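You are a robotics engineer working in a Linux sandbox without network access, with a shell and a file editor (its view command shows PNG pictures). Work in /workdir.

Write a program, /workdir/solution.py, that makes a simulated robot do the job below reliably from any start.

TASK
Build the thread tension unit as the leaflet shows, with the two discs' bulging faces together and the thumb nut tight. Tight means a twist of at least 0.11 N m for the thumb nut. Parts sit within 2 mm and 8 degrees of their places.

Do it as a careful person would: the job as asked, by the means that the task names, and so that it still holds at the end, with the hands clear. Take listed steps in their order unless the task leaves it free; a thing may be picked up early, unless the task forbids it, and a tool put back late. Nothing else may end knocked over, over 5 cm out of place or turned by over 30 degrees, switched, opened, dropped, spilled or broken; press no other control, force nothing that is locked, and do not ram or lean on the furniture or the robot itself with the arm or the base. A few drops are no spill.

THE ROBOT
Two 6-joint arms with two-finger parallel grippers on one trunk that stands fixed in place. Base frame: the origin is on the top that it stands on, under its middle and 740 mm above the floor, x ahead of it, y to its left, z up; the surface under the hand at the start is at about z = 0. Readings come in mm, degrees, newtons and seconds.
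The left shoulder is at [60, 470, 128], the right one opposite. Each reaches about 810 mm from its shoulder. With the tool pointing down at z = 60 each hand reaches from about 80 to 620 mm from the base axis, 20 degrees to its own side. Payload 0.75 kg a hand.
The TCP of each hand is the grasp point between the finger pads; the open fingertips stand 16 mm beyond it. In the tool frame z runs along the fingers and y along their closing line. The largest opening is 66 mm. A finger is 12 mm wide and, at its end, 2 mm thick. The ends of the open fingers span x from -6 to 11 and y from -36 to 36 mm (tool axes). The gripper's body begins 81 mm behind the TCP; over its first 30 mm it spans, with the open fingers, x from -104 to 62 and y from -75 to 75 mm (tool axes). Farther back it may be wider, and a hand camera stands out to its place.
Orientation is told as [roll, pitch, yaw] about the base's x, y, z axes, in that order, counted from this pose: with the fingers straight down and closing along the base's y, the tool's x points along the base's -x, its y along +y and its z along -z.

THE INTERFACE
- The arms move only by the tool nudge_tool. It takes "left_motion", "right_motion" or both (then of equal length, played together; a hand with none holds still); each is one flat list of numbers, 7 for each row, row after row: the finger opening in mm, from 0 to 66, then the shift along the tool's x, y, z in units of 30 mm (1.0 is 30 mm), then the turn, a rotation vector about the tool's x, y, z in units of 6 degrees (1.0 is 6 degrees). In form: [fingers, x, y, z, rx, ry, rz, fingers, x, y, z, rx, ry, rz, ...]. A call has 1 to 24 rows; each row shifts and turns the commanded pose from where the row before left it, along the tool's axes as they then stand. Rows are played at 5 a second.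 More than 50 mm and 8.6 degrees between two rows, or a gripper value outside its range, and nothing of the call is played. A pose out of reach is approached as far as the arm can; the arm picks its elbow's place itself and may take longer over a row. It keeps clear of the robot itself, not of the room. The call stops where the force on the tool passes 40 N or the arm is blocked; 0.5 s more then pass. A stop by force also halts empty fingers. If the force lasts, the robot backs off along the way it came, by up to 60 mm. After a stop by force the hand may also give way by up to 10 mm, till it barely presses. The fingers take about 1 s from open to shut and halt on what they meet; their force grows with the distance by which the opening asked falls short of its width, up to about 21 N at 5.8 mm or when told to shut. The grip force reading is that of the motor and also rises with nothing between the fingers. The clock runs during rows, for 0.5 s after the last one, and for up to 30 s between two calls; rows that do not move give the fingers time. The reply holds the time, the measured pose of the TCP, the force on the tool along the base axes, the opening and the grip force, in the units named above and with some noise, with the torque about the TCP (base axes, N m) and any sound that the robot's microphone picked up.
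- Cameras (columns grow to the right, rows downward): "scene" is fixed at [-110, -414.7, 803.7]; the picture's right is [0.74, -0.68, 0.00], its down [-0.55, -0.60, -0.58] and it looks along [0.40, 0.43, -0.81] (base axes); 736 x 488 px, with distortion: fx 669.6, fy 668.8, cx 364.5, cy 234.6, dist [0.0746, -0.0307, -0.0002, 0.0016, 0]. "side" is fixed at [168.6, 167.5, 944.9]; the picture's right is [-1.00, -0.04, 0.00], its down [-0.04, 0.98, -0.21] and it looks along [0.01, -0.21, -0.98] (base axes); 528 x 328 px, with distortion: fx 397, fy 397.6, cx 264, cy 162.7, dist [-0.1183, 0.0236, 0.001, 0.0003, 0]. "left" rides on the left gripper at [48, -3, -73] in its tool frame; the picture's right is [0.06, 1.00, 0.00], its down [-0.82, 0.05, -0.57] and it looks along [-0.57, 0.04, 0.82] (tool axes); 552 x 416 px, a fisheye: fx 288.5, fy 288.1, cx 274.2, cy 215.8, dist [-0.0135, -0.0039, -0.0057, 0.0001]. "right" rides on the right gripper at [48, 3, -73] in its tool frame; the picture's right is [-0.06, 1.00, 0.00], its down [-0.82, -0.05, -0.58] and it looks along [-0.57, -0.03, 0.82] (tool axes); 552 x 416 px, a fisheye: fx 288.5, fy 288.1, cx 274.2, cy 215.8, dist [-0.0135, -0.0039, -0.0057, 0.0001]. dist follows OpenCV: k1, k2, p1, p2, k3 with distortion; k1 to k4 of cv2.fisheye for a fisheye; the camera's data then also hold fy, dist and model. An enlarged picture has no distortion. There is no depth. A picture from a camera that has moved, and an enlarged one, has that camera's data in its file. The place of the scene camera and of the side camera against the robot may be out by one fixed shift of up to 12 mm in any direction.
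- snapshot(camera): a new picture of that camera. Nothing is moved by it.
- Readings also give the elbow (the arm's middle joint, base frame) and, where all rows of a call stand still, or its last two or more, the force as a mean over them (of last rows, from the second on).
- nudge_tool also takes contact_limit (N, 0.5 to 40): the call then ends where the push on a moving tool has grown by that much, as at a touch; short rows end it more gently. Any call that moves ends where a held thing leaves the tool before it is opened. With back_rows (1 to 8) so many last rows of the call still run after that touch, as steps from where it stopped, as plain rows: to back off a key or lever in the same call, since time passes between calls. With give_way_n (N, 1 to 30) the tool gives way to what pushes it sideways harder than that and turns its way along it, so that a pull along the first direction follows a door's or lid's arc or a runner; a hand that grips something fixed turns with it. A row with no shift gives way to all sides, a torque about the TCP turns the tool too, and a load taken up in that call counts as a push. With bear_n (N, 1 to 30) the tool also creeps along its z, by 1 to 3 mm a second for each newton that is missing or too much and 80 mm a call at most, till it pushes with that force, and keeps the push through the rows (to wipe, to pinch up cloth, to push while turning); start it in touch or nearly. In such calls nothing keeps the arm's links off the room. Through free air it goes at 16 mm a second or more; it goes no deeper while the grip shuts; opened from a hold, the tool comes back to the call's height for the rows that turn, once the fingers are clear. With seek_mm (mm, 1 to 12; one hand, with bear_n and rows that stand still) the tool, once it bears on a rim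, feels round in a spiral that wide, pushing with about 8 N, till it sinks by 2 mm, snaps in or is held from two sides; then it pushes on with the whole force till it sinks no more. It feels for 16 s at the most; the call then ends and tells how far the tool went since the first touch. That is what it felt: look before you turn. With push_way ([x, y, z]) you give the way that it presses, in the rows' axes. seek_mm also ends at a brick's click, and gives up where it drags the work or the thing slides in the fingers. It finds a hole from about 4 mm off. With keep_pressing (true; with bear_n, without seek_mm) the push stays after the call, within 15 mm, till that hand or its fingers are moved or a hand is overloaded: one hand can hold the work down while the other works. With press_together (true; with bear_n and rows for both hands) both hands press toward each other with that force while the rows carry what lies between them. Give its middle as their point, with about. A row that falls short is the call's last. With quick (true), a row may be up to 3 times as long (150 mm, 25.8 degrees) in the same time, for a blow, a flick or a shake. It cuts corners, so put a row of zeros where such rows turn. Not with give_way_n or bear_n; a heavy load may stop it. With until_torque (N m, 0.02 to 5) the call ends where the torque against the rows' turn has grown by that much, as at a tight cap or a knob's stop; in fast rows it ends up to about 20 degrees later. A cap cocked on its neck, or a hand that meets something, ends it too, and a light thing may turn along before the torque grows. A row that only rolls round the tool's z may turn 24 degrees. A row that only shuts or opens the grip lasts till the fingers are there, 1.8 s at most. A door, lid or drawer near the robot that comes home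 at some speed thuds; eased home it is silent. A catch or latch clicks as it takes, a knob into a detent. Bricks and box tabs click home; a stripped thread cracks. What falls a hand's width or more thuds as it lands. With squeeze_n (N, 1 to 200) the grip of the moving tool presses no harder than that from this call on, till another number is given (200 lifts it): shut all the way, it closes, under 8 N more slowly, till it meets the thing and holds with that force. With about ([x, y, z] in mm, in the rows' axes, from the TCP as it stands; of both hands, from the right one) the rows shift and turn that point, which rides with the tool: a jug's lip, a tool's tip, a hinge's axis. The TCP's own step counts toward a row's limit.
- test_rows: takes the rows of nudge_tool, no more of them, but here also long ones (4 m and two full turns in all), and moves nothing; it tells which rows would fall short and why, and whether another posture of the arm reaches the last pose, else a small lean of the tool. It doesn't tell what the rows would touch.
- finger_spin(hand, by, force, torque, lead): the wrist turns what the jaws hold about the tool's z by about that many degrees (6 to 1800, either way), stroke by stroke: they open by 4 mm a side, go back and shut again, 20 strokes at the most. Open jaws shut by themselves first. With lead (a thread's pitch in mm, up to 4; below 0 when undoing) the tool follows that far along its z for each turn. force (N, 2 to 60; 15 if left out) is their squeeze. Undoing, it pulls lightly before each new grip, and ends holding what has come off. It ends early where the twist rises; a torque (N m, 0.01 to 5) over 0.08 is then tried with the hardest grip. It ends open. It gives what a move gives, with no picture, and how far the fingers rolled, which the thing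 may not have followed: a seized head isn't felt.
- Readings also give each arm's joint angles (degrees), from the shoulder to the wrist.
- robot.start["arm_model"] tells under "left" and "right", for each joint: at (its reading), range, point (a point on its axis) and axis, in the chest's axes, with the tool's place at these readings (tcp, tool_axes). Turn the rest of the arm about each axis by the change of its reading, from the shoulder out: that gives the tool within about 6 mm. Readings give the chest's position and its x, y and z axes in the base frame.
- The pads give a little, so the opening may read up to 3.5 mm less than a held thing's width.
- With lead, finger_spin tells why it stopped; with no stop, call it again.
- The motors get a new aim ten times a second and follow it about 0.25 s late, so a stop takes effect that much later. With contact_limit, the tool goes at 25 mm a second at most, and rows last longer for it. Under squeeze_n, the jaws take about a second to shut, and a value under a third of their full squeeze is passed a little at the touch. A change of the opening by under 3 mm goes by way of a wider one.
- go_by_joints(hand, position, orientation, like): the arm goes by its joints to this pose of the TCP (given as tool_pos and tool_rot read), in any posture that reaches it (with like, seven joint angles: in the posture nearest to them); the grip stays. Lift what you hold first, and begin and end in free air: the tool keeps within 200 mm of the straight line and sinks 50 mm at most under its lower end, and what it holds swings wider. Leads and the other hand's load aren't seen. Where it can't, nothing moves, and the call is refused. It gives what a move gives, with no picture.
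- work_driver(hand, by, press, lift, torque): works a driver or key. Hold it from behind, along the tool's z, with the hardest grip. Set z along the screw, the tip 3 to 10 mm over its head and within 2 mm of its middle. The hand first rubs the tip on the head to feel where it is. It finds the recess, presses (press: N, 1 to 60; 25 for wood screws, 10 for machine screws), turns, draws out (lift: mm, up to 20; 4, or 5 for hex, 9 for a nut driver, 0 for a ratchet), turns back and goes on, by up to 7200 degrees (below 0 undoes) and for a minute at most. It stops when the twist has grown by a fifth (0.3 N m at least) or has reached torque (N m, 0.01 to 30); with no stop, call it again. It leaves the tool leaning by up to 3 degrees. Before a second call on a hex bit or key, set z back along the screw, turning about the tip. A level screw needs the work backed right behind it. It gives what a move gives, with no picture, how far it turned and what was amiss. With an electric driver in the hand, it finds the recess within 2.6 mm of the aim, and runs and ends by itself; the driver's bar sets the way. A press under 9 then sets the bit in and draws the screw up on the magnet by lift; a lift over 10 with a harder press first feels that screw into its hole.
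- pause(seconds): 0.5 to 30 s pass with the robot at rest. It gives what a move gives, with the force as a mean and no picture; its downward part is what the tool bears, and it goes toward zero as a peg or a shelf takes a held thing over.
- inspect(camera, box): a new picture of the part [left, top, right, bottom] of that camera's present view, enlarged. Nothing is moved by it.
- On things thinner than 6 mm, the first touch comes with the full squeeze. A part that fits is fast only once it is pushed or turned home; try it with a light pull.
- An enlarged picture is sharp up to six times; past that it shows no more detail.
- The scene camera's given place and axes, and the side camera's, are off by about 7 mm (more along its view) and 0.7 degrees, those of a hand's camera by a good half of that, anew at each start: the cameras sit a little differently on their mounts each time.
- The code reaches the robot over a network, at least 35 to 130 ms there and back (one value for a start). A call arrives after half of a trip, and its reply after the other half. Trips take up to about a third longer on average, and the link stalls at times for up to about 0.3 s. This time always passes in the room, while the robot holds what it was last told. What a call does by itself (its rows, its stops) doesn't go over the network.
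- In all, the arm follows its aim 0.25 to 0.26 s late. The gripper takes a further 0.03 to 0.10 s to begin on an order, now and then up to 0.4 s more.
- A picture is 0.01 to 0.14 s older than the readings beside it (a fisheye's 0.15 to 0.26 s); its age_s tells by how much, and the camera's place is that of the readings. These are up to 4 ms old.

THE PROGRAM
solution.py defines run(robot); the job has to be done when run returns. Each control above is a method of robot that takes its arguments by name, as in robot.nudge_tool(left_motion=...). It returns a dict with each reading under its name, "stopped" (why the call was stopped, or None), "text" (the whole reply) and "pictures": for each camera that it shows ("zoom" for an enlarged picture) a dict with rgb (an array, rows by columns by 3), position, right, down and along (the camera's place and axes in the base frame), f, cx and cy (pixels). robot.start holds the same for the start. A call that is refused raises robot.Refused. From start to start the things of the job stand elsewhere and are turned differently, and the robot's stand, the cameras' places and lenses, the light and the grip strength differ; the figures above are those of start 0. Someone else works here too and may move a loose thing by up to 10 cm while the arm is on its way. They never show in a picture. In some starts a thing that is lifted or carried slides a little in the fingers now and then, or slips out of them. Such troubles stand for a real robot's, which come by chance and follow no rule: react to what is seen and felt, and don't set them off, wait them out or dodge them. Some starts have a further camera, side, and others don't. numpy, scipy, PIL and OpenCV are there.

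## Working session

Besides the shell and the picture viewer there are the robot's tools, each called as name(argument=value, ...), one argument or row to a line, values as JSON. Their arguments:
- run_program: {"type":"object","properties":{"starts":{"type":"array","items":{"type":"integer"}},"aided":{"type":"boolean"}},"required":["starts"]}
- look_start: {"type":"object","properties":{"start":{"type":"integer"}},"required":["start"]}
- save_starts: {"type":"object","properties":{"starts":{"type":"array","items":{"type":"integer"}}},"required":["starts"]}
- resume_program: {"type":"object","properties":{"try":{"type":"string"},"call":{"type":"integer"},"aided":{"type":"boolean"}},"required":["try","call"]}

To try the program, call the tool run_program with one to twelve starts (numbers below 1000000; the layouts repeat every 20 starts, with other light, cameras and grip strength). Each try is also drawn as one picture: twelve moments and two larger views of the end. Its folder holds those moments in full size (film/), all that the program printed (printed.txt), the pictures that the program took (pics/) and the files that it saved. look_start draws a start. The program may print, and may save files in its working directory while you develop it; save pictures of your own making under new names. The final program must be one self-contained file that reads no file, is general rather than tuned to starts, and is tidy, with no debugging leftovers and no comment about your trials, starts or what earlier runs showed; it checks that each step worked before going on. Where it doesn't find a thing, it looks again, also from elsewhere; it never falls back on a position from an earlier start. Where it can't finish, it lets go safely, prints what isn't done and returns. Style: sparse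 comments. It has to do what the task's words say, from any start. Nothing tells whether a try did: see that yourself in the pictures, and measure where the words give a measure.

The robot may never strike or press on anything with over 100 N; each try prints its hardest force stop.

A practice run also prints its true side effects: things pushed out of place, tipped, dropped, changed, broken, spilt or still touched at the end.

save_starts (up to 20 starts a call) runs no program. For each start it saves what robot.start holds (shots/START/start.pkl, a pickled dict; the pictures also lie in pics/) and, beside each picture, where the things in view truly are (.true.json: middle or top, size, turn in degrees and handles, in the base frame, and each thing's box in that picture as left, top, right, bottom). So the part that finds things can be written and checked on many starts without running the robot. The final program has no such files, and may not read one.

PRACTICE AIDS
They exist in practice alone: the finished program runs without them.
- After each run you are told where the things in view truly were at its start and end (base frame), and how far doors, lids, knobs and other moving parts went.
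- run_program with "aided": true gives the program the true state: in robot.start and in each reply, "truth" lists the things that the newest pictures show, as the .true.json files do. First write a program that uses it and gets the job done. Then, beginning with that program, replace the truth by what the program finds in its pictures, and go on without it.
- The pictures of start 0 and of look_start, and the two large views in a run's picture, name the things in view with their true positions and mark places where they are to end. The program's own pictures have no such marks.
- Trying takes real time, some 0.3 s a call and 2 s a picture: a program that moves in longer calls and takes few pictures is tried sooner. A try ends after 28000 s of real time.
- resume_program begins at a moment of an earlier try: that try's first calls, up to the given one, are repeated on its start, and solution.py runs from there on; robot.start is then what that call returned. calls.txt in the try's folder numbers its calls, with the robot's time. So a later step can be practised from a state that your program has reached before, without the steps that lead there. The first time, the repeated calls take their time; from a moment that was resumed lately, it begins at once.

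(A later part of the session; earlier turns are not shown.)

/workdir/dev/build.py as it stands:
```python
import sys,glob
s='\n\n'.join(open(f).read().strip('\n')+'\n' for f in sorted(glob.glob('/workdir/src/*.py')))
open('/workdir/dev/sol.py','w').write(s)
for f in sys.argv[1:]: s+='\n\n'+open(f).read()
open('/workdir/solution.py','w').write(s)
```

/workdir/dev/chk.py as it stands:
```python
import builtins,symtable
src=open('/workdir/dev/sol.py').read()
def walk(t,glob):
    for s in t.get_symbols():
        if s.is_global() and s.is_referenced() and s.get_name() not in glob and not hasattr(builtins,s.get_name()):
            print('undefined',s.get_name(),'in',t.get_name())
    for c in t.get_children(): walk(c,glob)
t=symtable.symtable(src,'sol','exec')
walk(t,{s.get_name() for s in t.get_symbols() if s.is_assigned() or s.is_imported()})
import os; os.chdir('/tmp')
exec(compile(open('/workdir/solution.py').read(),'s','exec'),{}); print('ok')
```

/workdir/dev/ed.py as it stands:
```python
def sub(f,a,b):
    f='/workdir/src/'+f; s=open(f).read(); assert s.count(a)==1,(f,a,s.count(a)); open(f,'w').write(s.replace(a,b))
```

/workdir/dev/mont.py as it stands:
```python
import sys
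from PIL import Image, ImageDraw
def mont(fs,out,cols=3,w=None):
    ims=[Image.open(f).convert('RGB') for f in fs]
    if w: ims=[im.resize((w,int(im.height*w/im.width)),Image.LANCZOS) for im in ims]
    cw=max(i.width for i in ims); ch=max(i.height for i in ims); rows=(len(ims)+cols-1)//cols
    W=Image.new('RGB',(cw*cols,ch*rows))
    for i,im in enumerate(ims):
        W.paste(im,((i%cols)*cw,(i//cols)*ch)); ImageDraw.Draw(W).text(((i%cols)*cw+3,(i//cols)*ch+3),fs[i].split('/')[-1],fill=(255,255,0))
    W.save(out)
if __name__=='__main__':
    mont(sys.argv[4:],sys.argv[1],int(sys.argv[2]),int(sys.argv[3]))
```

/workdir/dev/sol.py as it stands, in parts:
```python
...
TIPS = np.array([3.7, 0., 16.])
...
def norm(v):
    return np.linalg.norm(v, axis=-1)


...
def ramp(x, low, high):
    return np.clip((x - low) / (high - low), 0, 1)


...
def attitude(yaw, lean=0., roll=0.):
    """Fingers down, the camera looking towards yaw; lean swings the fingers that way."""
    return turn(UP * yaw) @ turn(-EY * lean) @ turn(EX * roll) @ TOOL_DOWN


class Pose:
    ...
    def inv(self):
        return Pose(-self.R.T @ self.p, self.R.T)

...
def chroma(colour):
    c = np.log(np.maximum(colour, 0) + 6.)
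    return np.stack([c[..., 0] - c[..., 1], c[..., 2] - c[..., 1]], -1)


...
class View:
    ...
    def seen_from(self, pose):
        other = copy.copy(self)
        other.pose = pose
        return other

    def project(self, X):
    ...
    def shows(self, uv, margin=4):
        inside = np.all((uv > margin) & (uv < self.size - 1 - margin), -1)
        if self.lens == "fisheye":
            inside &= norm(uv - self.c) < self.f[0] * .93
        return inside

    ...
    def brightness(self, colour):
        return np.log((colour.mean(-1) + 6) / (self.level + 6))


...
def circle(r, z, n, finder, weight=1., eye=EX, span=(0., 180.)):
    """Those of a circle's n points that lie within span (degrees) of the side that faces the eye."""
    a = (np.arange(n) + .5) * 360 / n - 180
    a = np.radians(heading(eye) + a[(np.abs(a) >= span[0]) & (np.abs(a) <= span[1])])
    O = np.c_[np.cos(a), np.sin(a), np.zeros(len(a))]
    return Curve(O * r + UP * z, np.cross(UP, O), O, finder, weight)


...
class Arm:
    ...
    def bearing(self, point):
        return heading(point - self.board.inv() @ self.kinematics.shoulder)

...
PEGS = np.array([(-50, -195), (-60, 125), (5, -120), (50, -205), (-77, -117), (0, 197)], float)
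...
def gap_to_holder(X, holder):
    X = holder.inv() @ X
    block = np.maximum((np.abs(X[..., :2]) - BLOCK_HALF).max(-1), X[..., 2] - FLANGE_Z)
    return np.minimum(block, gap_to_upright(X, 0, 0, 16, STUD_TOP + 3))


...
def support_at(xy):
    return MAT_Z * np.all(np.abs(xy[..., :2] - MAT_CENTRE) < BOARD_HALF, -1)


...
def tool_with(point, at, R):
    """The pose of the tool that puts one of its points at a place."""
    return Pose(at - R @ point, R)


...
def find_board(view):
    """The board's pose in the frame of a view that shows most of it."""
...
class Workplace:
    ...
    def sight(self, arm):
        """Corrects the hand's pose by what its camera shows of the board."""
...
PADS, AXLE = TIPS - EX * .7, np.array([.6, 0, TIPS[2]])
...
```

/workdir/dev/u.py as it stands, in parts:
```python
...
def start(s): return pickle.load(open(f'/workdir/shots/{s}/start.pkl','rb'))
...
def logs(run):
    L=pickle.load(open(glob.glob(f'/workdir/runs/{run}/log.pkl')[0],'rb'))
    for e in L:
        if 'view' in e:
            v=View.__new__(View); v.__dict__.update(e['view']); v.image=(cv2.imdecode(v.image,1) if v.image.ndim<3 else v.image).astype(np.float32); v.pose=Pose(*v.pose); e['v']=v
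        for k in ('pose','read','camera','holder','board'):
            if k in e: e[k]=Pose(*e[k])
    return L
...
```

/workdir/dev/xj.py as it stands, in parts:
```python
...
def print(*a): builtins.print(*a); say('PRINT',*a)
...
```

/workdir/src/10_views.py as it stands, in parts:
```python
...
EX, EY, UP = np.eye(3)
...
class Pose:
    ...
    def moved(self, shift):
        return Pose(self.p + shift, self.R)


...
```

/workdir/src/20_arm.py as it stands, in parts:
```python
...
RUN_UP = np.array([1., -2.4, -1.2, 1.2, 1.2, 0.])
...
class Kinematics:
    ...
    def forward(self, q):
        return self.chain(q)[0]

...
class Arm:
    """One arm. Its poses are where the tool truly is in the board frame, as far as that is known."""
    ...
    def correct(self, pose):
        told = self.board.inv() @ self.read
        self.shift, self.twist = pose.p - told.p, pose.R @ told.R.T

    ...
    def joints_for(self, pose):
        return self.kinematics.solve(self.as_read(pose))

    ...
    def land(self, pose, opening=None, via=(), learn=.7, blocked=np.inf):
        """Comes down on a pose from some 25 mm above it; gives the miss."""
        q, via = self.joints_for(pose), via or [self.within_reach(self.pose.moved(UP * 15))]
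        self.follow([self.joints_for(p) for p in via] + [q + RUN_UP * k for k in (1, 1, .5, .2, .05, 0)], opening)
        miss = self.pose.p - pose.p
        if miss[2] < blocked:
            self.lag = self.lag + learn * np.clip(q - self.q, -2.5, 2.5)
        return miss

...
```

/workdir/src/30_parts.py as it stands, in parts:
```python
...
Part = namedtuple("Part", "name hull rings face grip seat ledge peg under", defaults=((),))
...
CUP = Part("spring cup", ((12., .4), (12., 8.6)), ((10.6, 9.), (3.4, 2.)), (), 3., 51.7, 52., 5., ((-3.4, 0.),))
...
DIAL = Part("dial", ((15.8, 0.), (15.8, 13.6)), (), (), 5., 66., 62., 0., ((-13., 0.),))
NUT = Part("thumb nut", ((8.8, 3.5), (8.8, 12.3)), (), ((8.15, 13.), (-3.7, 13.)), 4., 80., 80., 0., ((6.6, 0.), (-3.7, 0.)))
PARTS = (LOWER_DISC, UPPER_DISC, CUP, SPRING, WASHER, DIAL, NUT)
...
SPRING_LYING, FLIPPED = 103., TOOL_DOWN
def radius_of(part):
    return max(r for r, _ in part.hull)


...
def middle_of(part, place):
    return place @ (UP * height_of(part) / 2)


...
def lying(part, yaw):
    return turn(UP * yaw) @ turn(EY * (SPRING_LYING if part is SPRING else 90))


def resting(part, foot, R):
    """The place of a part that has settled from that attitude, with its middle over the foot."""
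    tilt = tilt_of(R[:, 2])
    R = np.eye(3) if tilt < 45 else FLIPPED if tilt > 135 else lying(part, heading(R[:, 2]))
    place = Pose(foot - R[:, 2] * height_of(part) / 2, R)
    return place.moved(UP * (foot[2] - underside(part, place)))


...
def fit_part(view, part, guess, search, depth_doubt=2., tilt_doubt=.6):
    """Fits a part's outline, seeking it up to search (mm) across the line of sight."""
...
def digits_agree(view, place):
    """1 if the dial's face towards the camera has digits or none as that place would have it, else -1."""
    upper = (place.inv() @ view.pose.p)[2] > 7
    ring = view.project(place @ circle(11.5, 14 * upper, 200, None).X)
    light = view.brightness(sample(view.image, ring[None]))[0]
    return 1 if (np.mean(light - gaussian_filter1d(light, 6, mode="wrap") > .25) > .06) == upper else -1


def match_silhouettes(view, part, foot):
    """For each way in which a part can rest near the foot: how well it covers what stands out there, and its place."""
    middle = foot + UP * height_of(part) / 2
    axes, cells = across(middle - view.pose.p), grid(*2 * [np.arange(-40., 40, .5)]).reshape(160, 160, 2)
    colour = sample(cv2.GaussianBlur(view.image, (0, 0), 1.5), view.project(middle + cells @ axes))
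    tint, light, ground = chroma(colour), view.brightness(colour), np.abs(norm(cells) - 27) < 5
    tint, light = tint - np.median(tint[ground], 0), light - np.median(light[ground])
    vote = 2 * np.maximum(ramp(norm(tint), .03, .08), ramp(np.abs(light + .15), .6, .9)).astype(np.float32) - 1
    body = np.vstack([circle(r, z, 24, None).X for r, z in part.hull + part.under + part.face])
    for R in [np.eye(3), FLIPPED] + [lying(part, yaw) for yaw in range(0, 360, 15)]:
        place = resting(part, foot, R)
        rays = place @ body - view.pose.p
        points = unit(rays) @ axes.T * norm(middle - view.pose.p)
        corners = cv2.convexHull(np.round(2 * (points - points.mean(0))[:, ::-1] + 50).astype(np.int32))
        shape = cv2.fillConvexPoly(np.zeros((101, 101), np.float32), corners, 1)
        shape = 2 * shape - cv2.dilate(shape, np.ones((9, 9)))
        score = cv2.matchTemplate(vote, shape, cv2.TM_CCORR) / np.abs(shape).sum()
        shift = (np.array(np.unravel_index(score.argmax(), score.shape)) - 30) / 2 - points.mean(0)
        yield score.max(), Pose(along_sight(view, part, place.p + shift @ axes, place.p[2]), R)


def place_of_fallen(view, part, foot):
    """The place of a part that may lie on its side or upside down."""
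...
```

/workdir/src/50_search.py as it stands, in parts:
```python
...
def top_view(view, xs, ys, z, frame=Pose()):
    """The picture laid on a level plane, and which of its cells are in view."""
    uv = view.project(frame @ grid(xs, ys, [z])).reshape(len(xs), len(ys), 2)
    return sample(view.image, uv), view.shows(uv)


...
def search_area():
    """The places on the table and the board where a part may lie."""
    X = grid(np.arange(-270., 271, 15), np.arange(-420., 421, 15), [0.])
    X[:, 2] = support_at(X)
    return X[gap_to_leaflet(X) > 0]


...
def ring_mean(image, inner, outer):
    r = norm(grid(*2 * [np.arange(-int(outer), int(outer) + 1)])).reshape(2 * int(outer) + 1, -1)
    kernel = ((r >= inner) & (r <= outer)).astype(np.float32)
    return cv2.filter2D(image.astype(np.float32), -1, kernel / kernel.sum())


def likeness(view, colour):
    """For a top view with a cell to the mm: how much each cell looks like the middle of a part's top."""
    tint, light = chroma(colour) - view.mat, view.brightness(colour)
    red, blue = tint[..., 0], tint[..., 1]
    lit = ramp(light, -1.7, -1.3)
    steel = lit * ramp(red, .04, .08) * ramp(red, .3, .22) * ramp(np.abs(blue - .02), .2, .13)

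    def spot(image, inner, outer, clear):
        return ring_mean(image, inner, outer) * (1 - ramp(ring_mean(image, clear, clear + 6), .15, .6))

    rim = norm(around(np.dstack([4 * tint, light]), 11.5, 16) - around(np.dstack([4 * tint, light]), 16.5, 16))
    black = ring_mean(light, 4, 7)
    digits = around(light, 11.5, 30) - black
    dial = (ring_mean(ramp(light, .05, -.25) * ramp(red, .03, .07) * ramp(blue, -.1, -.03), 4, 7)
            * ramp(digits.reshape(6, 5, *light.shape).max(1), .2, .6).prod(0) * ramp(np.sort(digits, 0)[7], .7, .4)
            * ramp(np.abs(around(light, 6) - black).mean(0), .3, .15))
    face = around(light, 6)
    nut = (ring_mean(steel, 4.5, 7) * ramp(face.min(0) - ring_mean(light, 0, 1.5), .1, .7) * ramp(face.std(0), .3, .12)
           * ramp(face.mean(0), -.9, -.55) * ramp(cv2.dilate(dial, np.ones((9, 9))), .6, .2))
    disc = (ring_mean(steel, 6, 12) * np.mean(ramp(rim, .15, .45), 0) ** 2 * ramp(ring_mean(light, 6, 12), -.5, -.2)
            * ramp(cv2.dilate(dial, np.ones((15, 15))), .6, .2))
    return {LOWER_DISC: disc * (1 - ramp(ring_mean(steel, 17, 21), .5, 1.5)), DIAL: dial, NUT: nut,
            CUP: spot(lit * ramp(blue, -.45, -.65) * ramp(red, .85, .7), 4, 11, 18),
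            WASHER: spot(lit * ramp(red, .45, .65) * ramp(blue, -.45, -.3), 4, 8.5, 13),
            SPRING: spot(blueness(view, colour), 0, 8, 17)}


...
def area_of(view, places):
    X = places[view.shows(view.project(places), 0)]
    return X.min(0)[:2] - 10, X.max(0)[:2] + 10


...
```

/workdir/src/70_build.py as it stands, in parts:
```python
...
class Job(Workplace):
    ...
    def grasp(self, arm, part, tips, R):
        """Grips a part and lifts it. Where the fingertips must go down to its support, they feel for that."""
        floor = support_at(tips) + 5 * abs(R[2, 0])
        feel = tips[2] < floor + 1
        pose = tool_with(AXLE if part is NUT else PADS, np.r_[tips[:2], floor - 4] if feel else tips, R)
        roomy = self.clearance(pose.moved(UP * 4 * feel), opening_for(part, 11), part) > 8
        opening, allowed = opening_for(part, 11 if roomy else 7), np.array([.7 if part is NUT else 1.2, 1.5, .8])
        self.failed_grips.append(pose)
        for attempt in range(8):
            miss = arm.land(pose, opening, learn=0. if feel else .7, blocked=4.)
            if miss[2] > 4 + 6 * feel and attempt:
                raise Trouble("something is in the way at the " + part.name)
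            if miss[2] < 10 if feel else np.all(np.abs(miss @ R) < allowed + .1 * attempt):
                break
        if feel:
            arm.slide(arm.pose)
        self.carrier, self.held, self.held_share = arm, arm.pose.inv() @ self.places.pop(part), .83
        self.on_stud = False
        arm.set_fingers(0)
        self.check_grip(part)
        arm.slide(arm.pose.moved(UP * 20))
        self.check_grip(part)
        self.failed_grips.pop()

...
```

View /workdir/v/a.png

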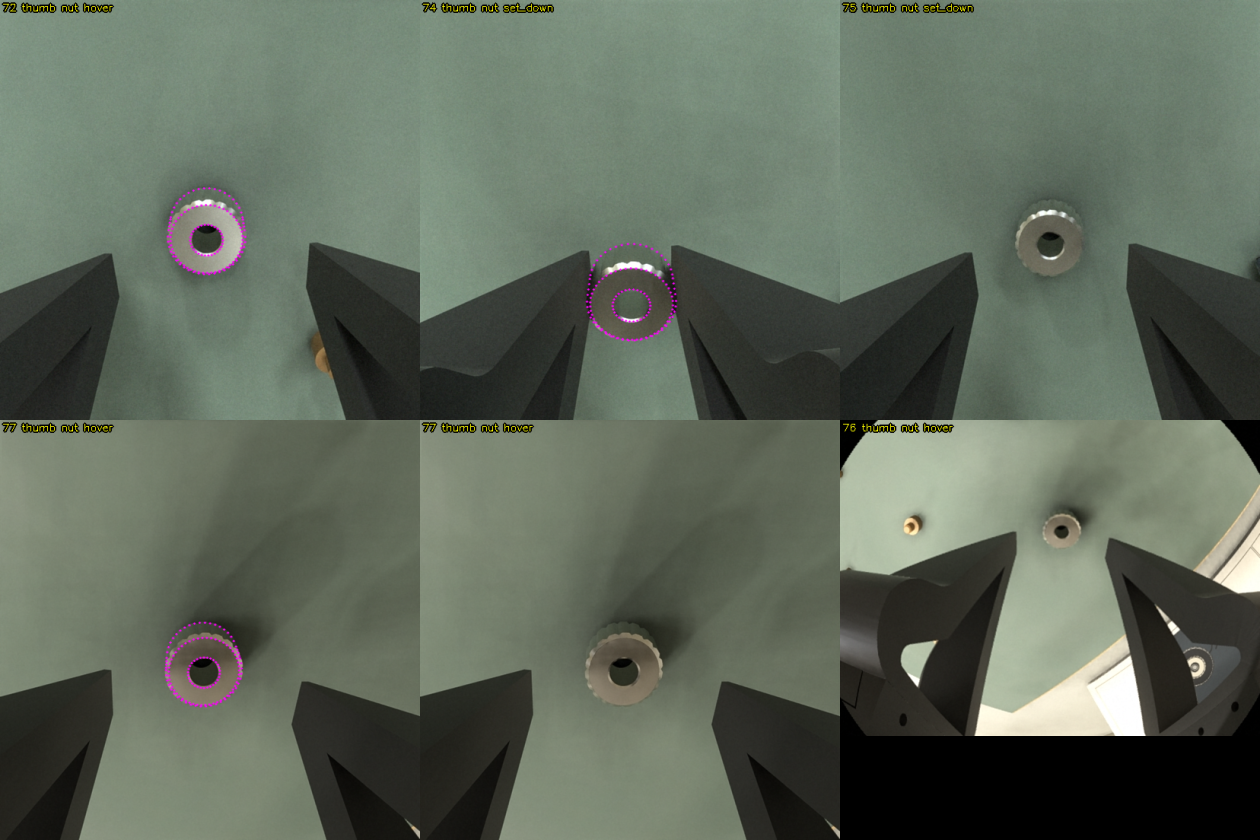

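```bash
cd /workdir && cat dev/xr.py dev/xt.py; cat > dev/xu.py <<'E'
def run(robot):
    def shot(tag):
        r=robot.snapshot(camera='left'); z=robot.inspect(camera='left',box=[190,90,390,290])
        cv2.imwrite('my_%s.png'%tag,z['pictures']['zoom']['rgb'][...,::-1])
        T=z.get('truth'); T=T.get('things',[]) if isinstance(T,dict) else T
        print(tag,r.get('left_opening'),[(t.get('centre'),t.get('tilt')) for t in T or [] if 'nut' in t['name']])
    print(robot.start['left_tool_pos'],robot.start['left_tool_rot'],robot.start['left_opening'])
    shot('0')
    r=robot.nudge_tool(left_motion=[0,0,0,0,0,0,0]*5); print(r['left_opening'],r['left_grip_force'],r['left_tool_pos'])
    shot('1')
E
python3 dev/build.py dev/xu.py
```

```text
def restore(robot,run,k,layout):
    L=pickle.load(open('/workdir/runs/%s/log.pkl'%run,'rb')); e=L[k]
    st=pickle.load(open('/workdir/shots/%d/start.pkl'%layout,'rb'))
    S=Spy(robot); S.start=st; J=Job(S); J.board=Pose(*e['board']); J.holder=Pose(*e['holder'])
    A=[a for a in J.arms if a.side==e['side']][0]
    for a in J.arms: a.board=J.board; a.take(robot.start); a.aim=a.read; a.parked=a is not A; a.opening_aim=float(np.clip(a.opening,0,66))
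    A.camera=Pose(*e['camera']); A.correct(Pose(*e['pose'])); A.calibrated=True
    return J,A
def run(robot):
    J,A=restore(robot,'025_start53',138,13)
    nut=J.holder.p+UP*80
    def yaw(): return true_of('thumb nut')[0][1],true_of('holder'),true_of('numbered dial')[0][1]
    def stroke(step,total,pads=PADS,dz=0,twist=.13,wait=6):
        global nutp
        n=J.see_nut(A,nut); J.regrip(A,n+UP*dz,pads); y=yaw()
        A.roll(4,32,0); A.play([],0,rest=wait); t0=A.torque.copy(); g=J.robot.last[A.side+'_grip_force']; op=A.opening
        c=pads*(1,1,0); m=A.pose@pads-n
        rows=[];prev=A.aim
        for a in np.arange(step,total+1,step):
            P=A.aim@Pose(c-turn(UP*a)@c,turn(UP*a)); s=prev.inv()@P; prev=P
            rows.append([0,*(s.p/30),*(turn_of(s.R)/6)])
        ok=A.send(rows,prev,until_torque=twist); t1=A.torque.copy()
        A.roll(A.wrist-SWING,32,2); A.close_up()
        builtins.print('step',step,'dz',dz,'twist',twist,'taken',not ok,'grip',g,op,'tz %.2f'%(t1-t0)[2],'miss',m,y,'->',yaw()[0])
    stroke(3,36); stroke(3,36); stroke(1.5,30); stroke(8,48); stroke(8,48,twist=.14); stroke(3,36,dz=-2.5); stroke(3,36,dz=-2.5,twist=.14); stroke(3,36,dz=2.5);stroke(3,36,wait=12)
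    stroke(3,36,pads=PADS+EX*1.5); stroke(3,36,pads=PADS-EX*1.5); stroke(8,48,dz=-2.5,twist=.15)
    for tw in (.1,.11,.12,.13): stroke(3,36,twist=tw)
```

resume_program(
  try="039_start132",
  call=186,
  aided=true,
)

```text
start 132: the program ran to its end; ended at 296 s after 5 calls; force stops 0; side effects: tension nut is still touched; picture: runs/040_start132/film.png
truly, at the start (base frame, mm): tension disc middle [170.0, -125.0, 21.0], turned -90.0 degrees; tension disc middle [160.0, 195.0, 21.0], turned -90.0 degrees; spring cup middle [225.0, -50.0, 21.0], turned -90.0 degrees; beehive spring middle [59.0, 144.0, 9.0], turned -69.0 degrees; stop washer middle [270.0, -135.0, 20.0], turned -90.0 degrees; numbered dial middle [368.0, -17.0, 18.0], turned 4.0 degrees; thumb nut middle [292.0, -181.0, 18.0], turned 25.0 degrees; tension stud holder middle [220.0, 70.0, 51.0], turned -90.0 degrees; tension unit job board middle [245.0, 70.0, 13.0], turned -90.0 degrees; tension unit leaflet middle [517.0, 76.0, 133.0], turned -88.0 degrees
truly, at the end (base frame, mm): tension disc middle [220.0, 70.0, 47.0], turned -94.0 degrees; tension disc middle [220.0, 70.0, 50.0], turned -83.0 degrees; spring cup middle [219.0, 70.0, 56.0], turned -83.0 degrees; numbered dial middle [220.0, 70.0, 73.0], turned 79.0 degrees; thumb nut middle [299.0, -9.0, 20.0], turned -58.0 degrees; tension unit job board middle [245.0, 70.0, 13.0], turned -90.0 degrees; tension stud holder middle [220.0, 70.0, 51.0], turned -90.0 degrees; tension unit leaflet middle [517.0, 76.0, 133.0], turned -88.0 degrees; white mailer left lid wing middle [243.0, -744.0, 2.0], turned to 0.0 degrees (shut 90.0, open 0.0); white mailer left back ear middle [162.0, -732.0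, 2.0], turned to 0.0 degrees (shut 90.0, open 0.0); white mailer left inner wall middle [83.0, -666.0, 2.0], turned to 0.0 degrees (shut 90.0, open 0.0); white mailer left wall top middle [83.0, -695.0, 2.0], turned to 0.0 degrees (shut 90.0, open 0.0); white mailer tuck flap middle [317.0, -835.0, 2.0], turned to -0.0 degrees (shut 90.0, open 0.0); white mailer left outer wall middle [83.0, -725.0, 2.0], turned to -0.0 degrees (shut 90.0, open 0.0); white mailer lid middle [242.0, -835.0, 2.0], turned to -0.0 degrees (shut 90.0, open 0.0)
truly, parts that move: white mailer left lid wing turns from 90 (shut) to 0 (open) degrees: 0 at the start, 0 to 0 on the way, 0 at the end; white mailer left inner wall turns from 90 (shut) to 0 (open) degrees: 0 at the start, 0 to 0 on the way, 0 at the end; white mailer left wall top turns from 90 (shut) to 0 (open) degrees: 0 at the start, 0 to 0 on the way, 0 at the end; white mailer left outer wall turns from 90 (shut) to 0 (open) degrees: -0 at the start, -0 to -0 on the way, -0 at the end; white mailer tuck flap turns from 90 (shut) to 0 (open) degrees: -0 at the start, -0 to -0 on the way, -0 at the end; white mailer lid turns from 90 (shut) to 0 (open) degrees: -0 at the start, -0 to -0 on the way, -0 at the end; white mailer back wall turns from 90 (shut) to 0 (open) degrees: -0 at the start, -0 to -0 on the way, -0 at the end; white mailer left back ear turns from 90 (shut) to 0 (open) degrees: 0 at the start, 0 to 0 on the way, 0 at the end
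[300.0, 0.4, 30.5] [-2.6, 2.2, -59.1] 39.1
0 None [([306.0, -5.0, 20.0], 90)]
12.7 33.0 [301.2, 1.4, 30.5]
1 None [([299.0, -9.0, 20.0], 90)]
```

```bash
cd /workdir && python3 dev/mont.py v/a.png 2 500 runs/040_start132/my_0.png runs/040_start132/my_1.png; grep -n "RUN_UP\b.*=\|FRICTION.*=\|TIPS.*=" src/*.py | head; python3 - <<'E'
import sys; sys.path.insert(0,'/workdir/dev')
from u import *
L=logs('039_start132')
for k in (72,74,75,76,77):
    e=L[k]; print(k,e['side'],e['pose'].p,e['read'].p,'tips',e['pose']@TIPS,'cam',e['camera'].p,e['op'],e['board'].p)
E
```

```text
src/10_views.py:19:TIPS = np.array([3.7, 0., 16.])
src/20_arm.py:6:RUN_UP = np.array([1., -2.4, -1.2, 1.2, 1.2, 0.])
src/20_arm.py:7:FRICTION = np.array([.17, .7, .3, .2, .2, .2])
src/60_job.py:32:        gaps += [gap_to_board(X) + 3] * bool(support_at(pose @ TIPS) == 0)
72 right [  73.22 -245.6    53.04] [ 295.7 -185.1   52.2] tips [  72.27 -249.06   37.02] cam [ 49.34   2.19 -76.9 ] 40.0 [210.35  91.39   0.  ]
74 right [ 78.49 -78.21  52.26] [302.5 -19.3  50.6] tips [ 76.82 -81.76  36.31] cam [ 49.34   2.19 -76.9 ] 16.7 [210.35  91.39   0.  ]
75 right [ 77.99 -77.81  66.36] [302.  -18.9  64.7] tips [ 76.22 -81.47  50.45] cam [ 49.34   2.19 -76.9 ] 31.9 [210.35  91.39   0.  ]
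76 left [ 80.6  -80.94  51.56] [302.2  -2.7  50.8] tips [ 78.73 -77.68  35.57] cam [ 42.74  -8.4  -68.68] 39.1 [210.35  91.39   0.  ]
77 left [ 80.7  -81.03  51.87] [302.2  -2.7  50.8] tips [ 78.81 -77.77  35.89] cam [ 42.74  -8.4  -68.68] 39.1 [210.35  91.39   0.  ]
```

View /workdir/v/a.png

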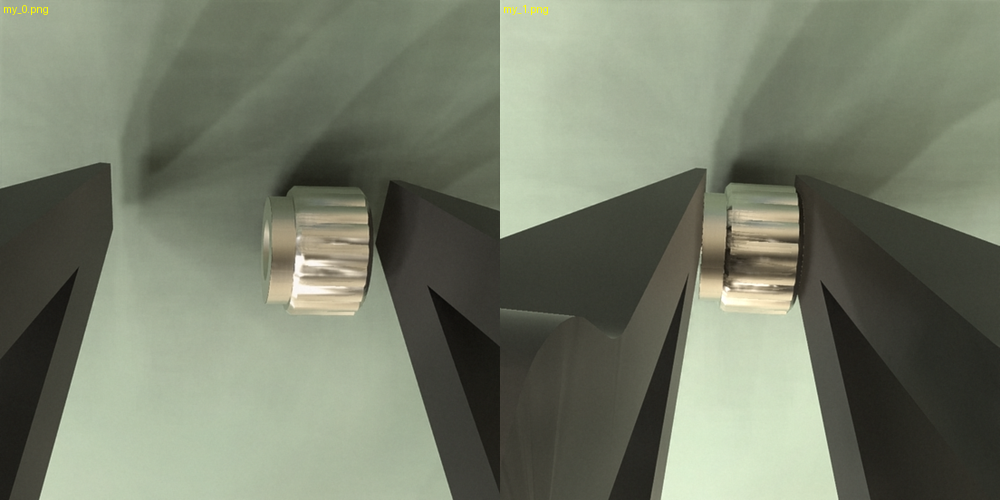

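```bash
cd /workdir && sed -n 1,59p src/20_arm.py; cat > dev/t48.py <<'E'
from u import *
class R: pass
L=logs('039_start132'); e=L[77]
st=start(12); r=R(); r.start=st
A=Arm(r,'left'); A.board=e['board']; A.read=e['read']; A.correct(e['pose'])
pose=tool_with(AXLE,np.array([78.4,-76.2,15.6]),e['pose'].R); q=A.joints_for(pose); print(q)
T0=A.kinematics.forward(q)
for k in (1,.5,.2,.05):
    T=A.kinematics.forward(q+RUN_UP*k); print(k,(T@TIPS-T0@TIPS)@T0.R)
print([ (A.kinematics.forward(q+np.eye(6)[i]*RUN_UP)@TIPS-T0@TIPS)@T0.R for i in range(5)])
E
python3 dev/t48.py
```

```text
# ---------------------------------------------------------------- arms

JOINTS = [0, 1, 3, 4, 5, 6]
SHOULDER = np.eye(6)[1]
# A joint with friction comes to rest short of its aim, by a like amount if it always comes the same way.
RUN_UP = np.array([1., -2.4, -1.2, 1.2, 1.2, 0.])
FRICTION = np.array([.17, .7, .3, .2, .2, .2])
# How far out the board's place and turn may be, then each arm's joint readings and its camera's mount.
FAULTS = np.array([11., 11., 2., 1.] + 2 * (6 * [2.] + 3 * [.5]))


class Faults:
    """The likeliest faults, going by the errors of the hands that were seen so far."""

    def __init__(self):
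        self.weight, self.sum, self.values = np.diag(FAULTS ** -2), np.zeros(len(FAULTS)), np.zeros(len(FAULTS))

    def learn(self, terms, error, doubt):
        self.weight += terms.T / doubt ** 2 @ terms
        self.sum += terms.T / doubt ** 2 @ error
        self.values = np.linalg.solve(self.weight, self.sum)

    def set_right(self, board):
        return board @ Pose(self.values[:3], turn(UP * self.values[3])).inv()


class Kinematics:
    def __init__(self, start, side):
        model = start["arm_model"][side]
        chest = Pose(start["chest position"], orthonormal(np.array(start["chest axes"], float).T))
        self.at, self.limits = np.array(model["at"])[JOINTS], np.array(model["range"])[JOINTS]
        self.points = chest @ np.array(model["point"])[JOINTS]
        self.axes = unit(np.array(model["axis"])[JOINTS]) @ chest.R.T
        self.tool = chest @ Pose(model["tcp"], orthonormal(np.array(model["tool_axes"]).T))
        self.shoulder = self.points[1]
        self.hand_length = norm(self.tool.p - self.points[4])
        self.reach = norm(self.points[2] - self.shoulder) + norm(self.points[4] - self.points[2])

    def chain(self, q):
        link, axes, points = Pose(), [], []
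        for axis, point, angle in zip(self.axes, self.points, q - self.at):
            axes.append(link.R @ axis)
            points.append(link @ point)
            R = turn(axis * angle)
            link = link @ Pose(point - R @ point, R)
        tool, axes = link @ self.tool, np.array(axes)
        return tool, np.vstack([np.radians(np.cross(axes, tool.p - np.array(points))).T, axes.T])

    def forward(self, q):
        return self.chain(q)[0]

    def spare_reach(self, pose):
        return self.reach - norm(pose.p - pose.R[:, 2] * self.hand_length - self.shoulder)

    def solve(self, pose):
        """The joint angles of a pose, with the elbow up."""
        if self.spare_reach(pose) < 1:
            raise Trouble("a pose is out of reach")
        bearing, sense = heading(pose.p - self.shoulder), np.sign(self.axes[0, 2])
[61.93 42.16 63.43  2.5  76.75  2.48]
1 [ -3.44 -15.08 -27.93]
0.5 [ -1.96  -7.53 -13.92]
0.2 [-0.84 -3.01 -5.56]
0.05 [-0.22 -0.75 -1.39]
[array([ 0.74, -9.08,  0.4 ]), array([ -3.36,  -1.12, -22.1 ]), array([-5.87, -0.58, -6.09]), array([ 0.18, -4.41, -0.05]), array([ 4.51,  0.2 , -0.12])]
```

```bash
cd /workdir && cat > dev/t48.py <<'E'
from u import *
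class R: pass
st=start(12); r=R(); r.start=st
for side,sg in (('left',1),('right',-1)):
    A=Arm(r,side)
    for p in ([300,0,20],[200,150,20],[400,200,20],[120,250,20],[300,380,20],[220,70,100]):
        p=np.array(p,float)*(1,sg,1); pose=tool_with(TIPS,p,attitude(A.bearing(p))); q=A.joints_for(pose); T0=A.kinematics.forward(q)
        d=lambda w:(A.kinematics.forward(q+w)@TIPS-T0@TIPS)@T0.R
        print(side,p,'now',d(RUN_UP).round(0),'new',d(RUN_UP*[1,1,1,-1,1,1]).round(0),'y:',[round(d(np.eye(6)[i]*RUN_UP)[1],1) for i in (0,3)])
E
python3 dev/t48.py
```

```text
left [300.   0.  20.] now [ -5. -14. -28.] new [ -5.  -5. -28.] y: [np.float64(-9.2), np.float64(-4.4)]
left [200. 150.  20.] now [ -8. -10. -20.] new [ -8.  -2. -20.] y: [np.float64(-6.1), np.float64(-3.7)]
left [400. 200.  20.] now [ -7. -12. -24.] new [ -7.  -4. -24.] y: [np.float64(-7.6), np.float64(-4.0)]
left [120. 250.  20.] now [ -8.  -8. -15.] new [ -8.  -1. -15.] y: [np.float64(-4.0), np.float64(-3.4)]
left [300. 380.  20.] now [ -8.  -8. -16.] new [ -8.  -1. -16.] y: [np.float64(-4.5), np.float64(-3.5)]
left [220.  70. 100.] now [ -2. -12. -24.] new [ -2.  -3. -24.] y: [np.float64(-7.5), np.float64(-4.4)]
right [300.  -0.  20.] now [ -5.  14. -28.] new [ -5.   5. -28.] y: [np.float64(9.2), np.float64(4.4)]
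right [ 200. -150.   20.] now [ -8.  10. -20.] new [ -8.   2. -20.] y: [np.float64(6.1), np.float64(3.7)]
right [ 400. -200.   20.] now [ -7.  12. -24.] new [ -7.   4. -24.] y: [np.float64(7.6), np.float64(4.0)]
right [ 120. -250.   20.] now [ -8.   8. -15.] new [ -8.   1. -15.] y: [np.float64(4.0), np.float64(3.4)]
right [ 300. -380.   20.] now [ -8.   8. -16.] new [ -8.   1. -16.] y: [np.float64(4.5), np.float64(3.5)]
right [220. -70. 100.] now [ -2.  12. -24.] new [ -2.   3. -24.] y: [np.float64(7.5), np.float64(4.4)]
```

```bash
cd /workdir/dev && python3 - <<'E'
from ed import sub
sub('20_arm.py','''RUN_UP = np.array([1., -2.4, -1.2, 1.2, 1.2, 0.])''','''# The waist and the wrist come from opposite sides, so that the fingers swing little.
RUN_UP = np.array([1., -2.4, -1.2, -1.2, 1.2, 0.])''')
sub('20_arm.py','self.pose.moved(UP * 15))]','self.pose.moved(UP * 20))]')
sub('70_build.py','''        self.failed_grips.append(pose)
        for attempt in range(8):
            miss = arm.land(pose, opening, learn=0. if feel else .7, blocked=4.)
''','''        self.failed_grips.append(pose)
        miss = np.zeros(3)
        for attempt in range(8):
            before, miss = miss, arm.land(pose, opening, learn=0. if feel else .7, blocked=4.)
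''')
sub('70_build.py','''                break
        if feel:
''','''                break
            if not feel and .8 < miss[2] < 4 and abs(miss[2] - before[2]) < .35:
                # Aiming lower made no difference, so the fingertips stand on the support.
                pose = pose.moved(UP * (miss[2] + .7))
        if feel:
''')
E
cat ed.py; cd ..; python3 dev/build.py; python3 dev/chk.py; grep -n "def fit_pose" -A34 src/10_views.py; grep -n "def best_shift" -A22 src/10_views.py
```

```text
def sub(f,a,b):
    f='/workdir/src/'+f; s=open(f).read(); assert s.count(a)==1,(f,a,s.count(a)); open(f,'w').write(s.replace(a,b))
ok
287:def fit_pose(views, model, guess, sd, reaches, pivot=None, start=None):
288-    """Moves a rigid model till its outline lies on the pictures' edges.
289-
290-    model(eye, view) gives its curves. sd is the guess's doubt: mm, and degrees about the pivot.
291-    reaches are the distances (pixels) over which edges are sought, round by round.
292-    """
293-    pivot = guess.p if pivot is None else pivot
294-    prior = np.diag(1 / np.asarray(sd, float) ** 2)
295-
296-    def placed(x):
297-        R = turn(x[3:])
298-        return Pose(pivot + x[:3] + R @ (guess.p - pivot), R @ guess.R)
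299-
300-    def misfit(x):
301-        back = placed(x).inv()
302-        return np.concatenate([((v.seen_from(back @ v.pose).project(X) - U) * N).sum(1)
303-                               for v, (X, U, N, _) in zip(views, matches)])
304-
305-    x = np.zeros(6)
306-    if start is not None:
307-        x[3:] = turn_of(start.R @ guess.R.T)
308-        x[:3] = start.p - placed(x).p
309-    for reach in reaches:
310-        local = [v.seen_from(placed(x).inv() @ v.pose) for v in views]
311-        matches = [match_edges(v, model(v.pose.p, v), reach) for v in local]
312-        weight = np.concatenate([m[3] for m in matches])
313-        r = misfit(x)
314-        J = np.stack([misfit(x + .01 * e) - r for e in np.eye(6)], 1) / .01
315-        for scale in np.maximum(reach * np.array([.5, .3, .2, .15, .15]), .45):
316-            # Neighbouring points share their errors, so each counts for little.
317-            w = .15 * weight / (scale ** 2 + r ** 2) / (1 + (r / (3 * scale)) ** 2)
318-            H = J.T @ (J * w[:, None]) + prior
319-            step = -np.linalg.solve(H, J.T @ (w * r) + prior @ x)
320-            x, r = x + step, r + J @ step
321-    good = (weight > 0) & (np.abs(r) < 1.)
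372:def best_shift(view, curves, shifts, contrast, gap=2.):
373-    """The shift of an outline at which the colours on its two sides differ most as they should."""
374-    uv, n = (np.concatenate(a) for a in zip(*(outline_in(view, c) for c in curves)))
375-    at = view.project(np.concatenate([c.X for c in curves]) + shifts[:, None])
376-    score = contrast(view, sample(view.image, at - gap * n), sample(view.image, at + gap * n))
377-    return shifts[(score * view.shows(at)).sum(1).argmax()]
378-
379-
380-def grid(*axes):
381-    return np.stack(np.meshgrid(*axes, indexing="ij"), -1).reshape(-1, len(axes))
382-
383-
384-def find_fingertips(view, opening):
385-    """The middle between the fingertips, for a view that is posed in the tool's frame."""
386-    curves, span = finger_outline(opening), np.arange(-12., 12.1, .8)
387-    shifts = TIPS + grid(span, span, np.arange(-12., 12.1, 1.5)) @ view.pose.R.T
388-    guess = Pose(best_shift(view, curves, shifts, leaves_finger, 4.))
389-    return fit_pose([view], lambda eye, v: curves, guess, [5, 5, 5, .01, .01, .01], (6, 4, 3, 2))
```

```bash
cd /workdir/dev && cp ../src/30_parts.py old_30_silhouettes.py && python3 - <<'E'
from ed import sub
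import re
s=open('/workdir/src/30_parts.py').read()
s=s[:s.index('def match_silhouettes')]+'''def place_of_fallen(view, part, middle):
    """The place of a part that may lie on its side or upside down, with its middle near that line of sight."""
    options = []
    for R, benefit in [(np.eye(3), .06), (FLIPPED, .03)] + [(lying(part, yaw), 0) for yaw in range(0, 360, 12)]:
        place = resting(part, np.r_[middle[:2], support_at(middle)], R)
        ray, offset = middle - view.pose.p, middle_of(part, place) - middle
        fit = fit_part(view, part, place.moved(ray * offset[2] / ray[2] - offset * (1, 1, 0)), 4, 1., .6 if benefit else 4.)
        marks = digits_agree(view, fit.pose) if part is DIAL else 0
        options.append((fit.share + .1 * marks + benefit, fit.pose))
    return max(options, key=first)[1]
'''
open('/workdir/src/30_parts.py','w').write(s)
sub('30_parts.py','''NUT = Part("thumb nut", ((8.8, 3.5), (8.8, 12.3)), (), ((8.15, 13.), (-3.7, 13.)), 4., 80., 80., 0., ((6.6, 0.), (-3.7, 0.)))''',
'''NUT = Part("thumb nut", ((7.45, .6), (8.8, 3.5), (8.8, 12.3)), (), ((8.15, 13.), (-3.7, 13.)), 4., 80., 80., 0.,
           ((7.45, 0.), (-3.7, 0.)))''')
sub('50_search.py','''def likeness(view, colour):''','''def spot(image, inner, outer, clear):
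    return ring_mean(image, inner, outer) * (1 - ramp(ring_mean(image, clear, clear + 6), .15, .6))


def odd_spots(view, colour, part):
    """How much each cell of a top view stands out from the ground as a thing of that part's size."""
    ground = cv2.medianBlur(colour.astype(np.uint8), 71).astype(np.float32)
    tint, light = norm(chroma(colour) - chroma(ground)), view.brightness(colour) - view.brightness(ground)
    odd = np.maximum(ramp(tint, .03, .08), ramp(np.abs(light + .15), .5, .8))
    return ramp(spot(odd, 0, .8 * radius_of(part), 1.2 * radius_of(part) + 4), .2, .8)


def likeness(view, colour):''')
sub('50_search.py','''
    def spot(image, inner, outer, clear):
        return ring_mean(image, inner, outer) * (1 - ramp(ring_mean(image, clear, clear + 6), .15, .6))

''','')
E
cd .. && python3 dev/build.py && python3 dev/chk.py && cat > dev/t49.py <<'E'
from u import *
from multiprocessing import Pool
NM={CUP:'spring cup',DIAL:'numbered dial',NUT:'thumb nut'}
def blobs(view,area,part):
    xs, ys = (np.arange(low - 25, high + 25, .5) for low, high in zip(*area))
    colour, seen = top_view(view, xs[:len(xs) // 2 * 2], ys[:len(ys) // 2 * 2], 20.)
    colour = cv2.resize(colour, None, fx=.5, fy=.5, interpolation=cv2.INTER_AREA)
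    seen = cv2.erode(seen[::2, ::2].astype(np.uint8), np.ones((33, 33)), borderValue=0)
    score=cv2.GaussianBlur(odd_spots(view,colour,part).astype(np.float32),(0,0),2)*seen
    return [(score[i,j],np.array([xs[2*i]+.25,ys[2*j]+.25,20.])) for i,j in np.argwhere((score>.3)&(score==cv2.dilate(score,np.ones((21,21)))))]
def one(run):
    L=[e for e in logs(run) if e.get('kind')=='tile' and e['part']=='after']; out=[]
    for e in L:
        v=e['v']; T=e['truth']; T=T.get('things',[]) if isinstance(T,dict) else T
        H=[t for t in T if 'job board' in t['name']]
        area=search_area()
        if not v.shows(v.project(area),0).any(): continue
        for part in NM:
            B=[b for b in blobs(v,area_of(v,area),part) if gap_to_holder(b[1],e['holder'])>5 and norm(PEGS-b[1][:2]).min()>12]
            tt=[t for t in T if NM[part] in t['name']]
            out.append((run,e['side'],part.name,B,[(t['centre'],t.get('tilt'),t['name']) for t in T if 'mailer' not in t['name']],e['board']))
    return out
if __name__=='__main__':
    runs=[r.split('/')[-1] for r in sorted(glob.glob('/workdir/runs/036*'))]
    R=sum(Pool(2).map(one,runs),[]); pickle.dump(R,open('/workdir/v/t49.pkl','wb'))
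    for r in R[:400]:
        run,side,name,B,T,board=r
        for s,X in B:
            d=sorted((norm((board.inv()@np.array(c)-X)[:2]),n,t) for c,t,n in T)[0] if T else (999,'',0)
            if s>.45: print(run[-2:],side,name[-4:],'%.2f'%s,X[:2].round(),'%d %s %s'%(d[0],d[1][-8:],d[2]) if d[0]<35 else 'FALSE')
E
python3 dev/t49.py | awk '{k=$3" "($NF=="FALSE"?"FALSE":$(NF-1)" "int($NF/90+.5)); n[k]++; s[k]=s[k]" "$4} END{for(k in n)print k,n[k],substr(s[k],1,120)}' | sort
```

```text
ok
cup FALSE 717  0.87 0.75 0.48 1.00 0.45 0.50 0.59 0.73 0.66 0.53 1.00 0.78 0.84 0.87 0.88 0.95 0.75 0.83 0.79 0.79 0.71 0.74 0.78 1.00
cup cup 0 12  1.00 1.00 1.00 1.00 1.00 1.00 1.00 1.00 1.00 1.00 1.00 1.00
cup cup 1 14  0.99 0.99 0.99 0.99 0.99 0.99 0.99 0.99 1.00 0.99 0.99 0.97 0.54 0.97
cup cup 2 7  0.97 1.00 1.00 1.00 0.99 1.00 1.00
cup dial 1 28  0.83 0.84 0.83 0.83 0.82 0.83 0.83 1.00 1.00 0.86 1.00 0.88 0.90 1.00 0.99 1.00 1.00 0.80 0.86 0.78 0.85 0.80 0.86 0.80
cup dial 2 16  0.90 0.91 0.90 0.91 0.90 0.91 0.90 0.91 1.00 1.00 0.86 0.66 0.86 0.65 0.88 0.64
cup disc 0 2  0.47 0.51
cup disc 2 3  0.57 0.55 0.53
cup holder 0 3  0.62 0.45 0.57
cup nut 1 24  0.98 0.98 0.98 0.87 0.90 0.97 0.64 0.47 0.66 0.47 0.96 0.48 0.95 0.94 0.95 0.95 0.95 0.63 0.93 0.93 0.57 0.94 0.84 0.82
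cup nut 2 13  0.99 0.99 0.94 0.99 0.99 0.95 0.94 0.97 0.97 0.97 0.97 0.97 0.97
cup spring 1 29  0.99 0.99 0.98 0.98 0.98 0.98 0.98 0.56 1.00 0.56 1.00 0.78 0.81 0.78 0.95 0.77 0.96 0.69 0.74 0.95 1.00 1.00 1.00 1.00
cup spring 2 7  0.99 0.99 0.96 0.96 0.96 0.97 0.97
dial FALSE 518  1.00 0.52 0.99 0.45 0.52 0.49 1.00 0.77 1.00 0.81 0.81 0.72 0.73 0.71 0.66 0.66 0.51 0.52 0.55 0.57 0.99 0.54 0.68 0.66
dial cup 0 11  1.00 1.00 1.00 1.00 1.00 1.00 1.00 1.00 1.00 1.00 1.00
dial cup 1 13  0.84 0.83 0.84 0.85 0.86 0.85 0.85 1.00 1.00 1.00 1.00 0.72 0.71
dial cup 2 7  0.94 1.00 1.00 1.00 0.96 0.99 0.98
dial dial 1 21  1.00 1.00 0.80 1.00 0.99 0.99 0.66 1.00 0.93 0.93 1.00 0.99 1.00 1.00 1.00 1.00 1.00 1.00 1.00 1.00 0.76
dial dial 2 9  1.00 1.00 1.00 1.00 1.00 1.00 1.00 1.00 1.00
dial disc 0 2  0.51 0.53
dial disc 2 3  0.56 0.54 0.69
dial holder 0 1  0.46
dial nut 1 14  0.79 0.79 0.81 0.46 0.50 0.63 0.60 0.60 0.60 0.66 0.66 0.61 0.64 0.63
dial nut 2 13  0.83 0.82 0.77 0.82 0.79 0.59 0.57 0.68 0.68 0.69 0.69 0.69 0.69
dial spring 1 28  0.87 0.86 0.71 0.71 0.71 0.71 0.70 0.85 0.90 0.86 0.90 0.94 0.97 0.95 0.62 0.93 0.64 0.89 0.62 0.99 0.98 0.99 0.98 0.72
dial spring 2 7  0.84 0.84 0.66 0.66 0.66 0.66 0.67
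nut FALSE 942  0.68 0.90 0.69 0.59 1.00 0.65 0.57 0.66 0.78 0.66 0.64 0.62 0.46 0.77 0.65 0.85 0.45 0.88 0.68 0.59 0.62 0.96 0.85 0.84
nut cup 0 11  1.00 1.00 1.00 1.00 1.00 1.00 1.00 1.00 1.00 1.00 1.00
nut cup 1 17  1.00 1.00 1.00 1.00 1.00 1.00 1.00 0.82 0.63 0.85 0.65 0.84 0.83 0.99 0.49 0.58 0.99
nut cup 2 7  0.94 0.99 0.99 0.99 0.89 0.99 0.99
nut dial 1 28  0.72 0.64 0.69 0.65 0.74 0.70 0.65 0.99 0.99 0.92 0.83 0.75 0.77 0.87 0.88 0.88 0.87 0.58 0.59 0.58 0.50 0.57 0.57 0.59
nut dial 2 15  0.57 0.52 0.58 0.53 0.57 0.54 0.57 0.54 0.52 0.53 0.54 0.54 0.53 0.56 0.57
nut disc 0 1  0.78
nut disc 2 2  0.57 0.55
nut holder 0 2  0.69 0.48
nut nut 1 24  1.00 1.00 1.00 0.99 0.99 0.88 0.61 0.75 0.63 0.73 1.00 0.46 1.00 0.99 1.00 0.99 1.00 0.80 0.99 0.99 0.70 0.99 0.99 0.98
nut nut 2 13  1.00 1.00 0.98 1.00 1.00 1.00 1.00 1.00 1.00 1.00 1.00 1.00 1.00
nut spring 1 24  1.00 1.00 1.00 1.00 1.00 1.00 1.00 0.76 1.00 1.00 0.99 0.82 0.99 0.80 0.99 1.00 1.00 1.00 1.00 1.00 1.00 1.00 1.00 1.00
nut spring 2 7  1.00 1.00 1.00 1.00 1.00 1.00 1.00
```

```bash
cd /workdir && cat > dev/t50.py <<'E'
from u import *
R=pickle.load(open('/workdir/v/t49.pkl','rb'))
e=[e for e in logs('036_start22') if e.get('kind')=='tile' and e['part']=='after'][0]
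st=start(2); v=View(st['pictures']['scene']); b=find_board(v).pose
xs,ys=np.arange(-290.,290,1),np.arange(-440.,440,1)
im=top_view(v.seen_from(b.inv()@v.pose),xs,ys,20.)[0].astype(np.uint8).copy()
for run,side,name,B,T,board in R:
    for s,X in B:
        d=min([norm((board.inv()@np.array(c)-X)[:2]) for c,t,n in T]+[999])
        if s>.7 and d>35 and name!='spring cup': cv2.circle(im,(int(X[1]+440),int(X[0]+290)),3,(255,0,0) if name=='dial' else (0,0,255),-1)
cv2.imwrite('/workdir/v/a.png',im[...,::-1])
E
cd dev && python3 t50.py
```

```text
(no output)
```

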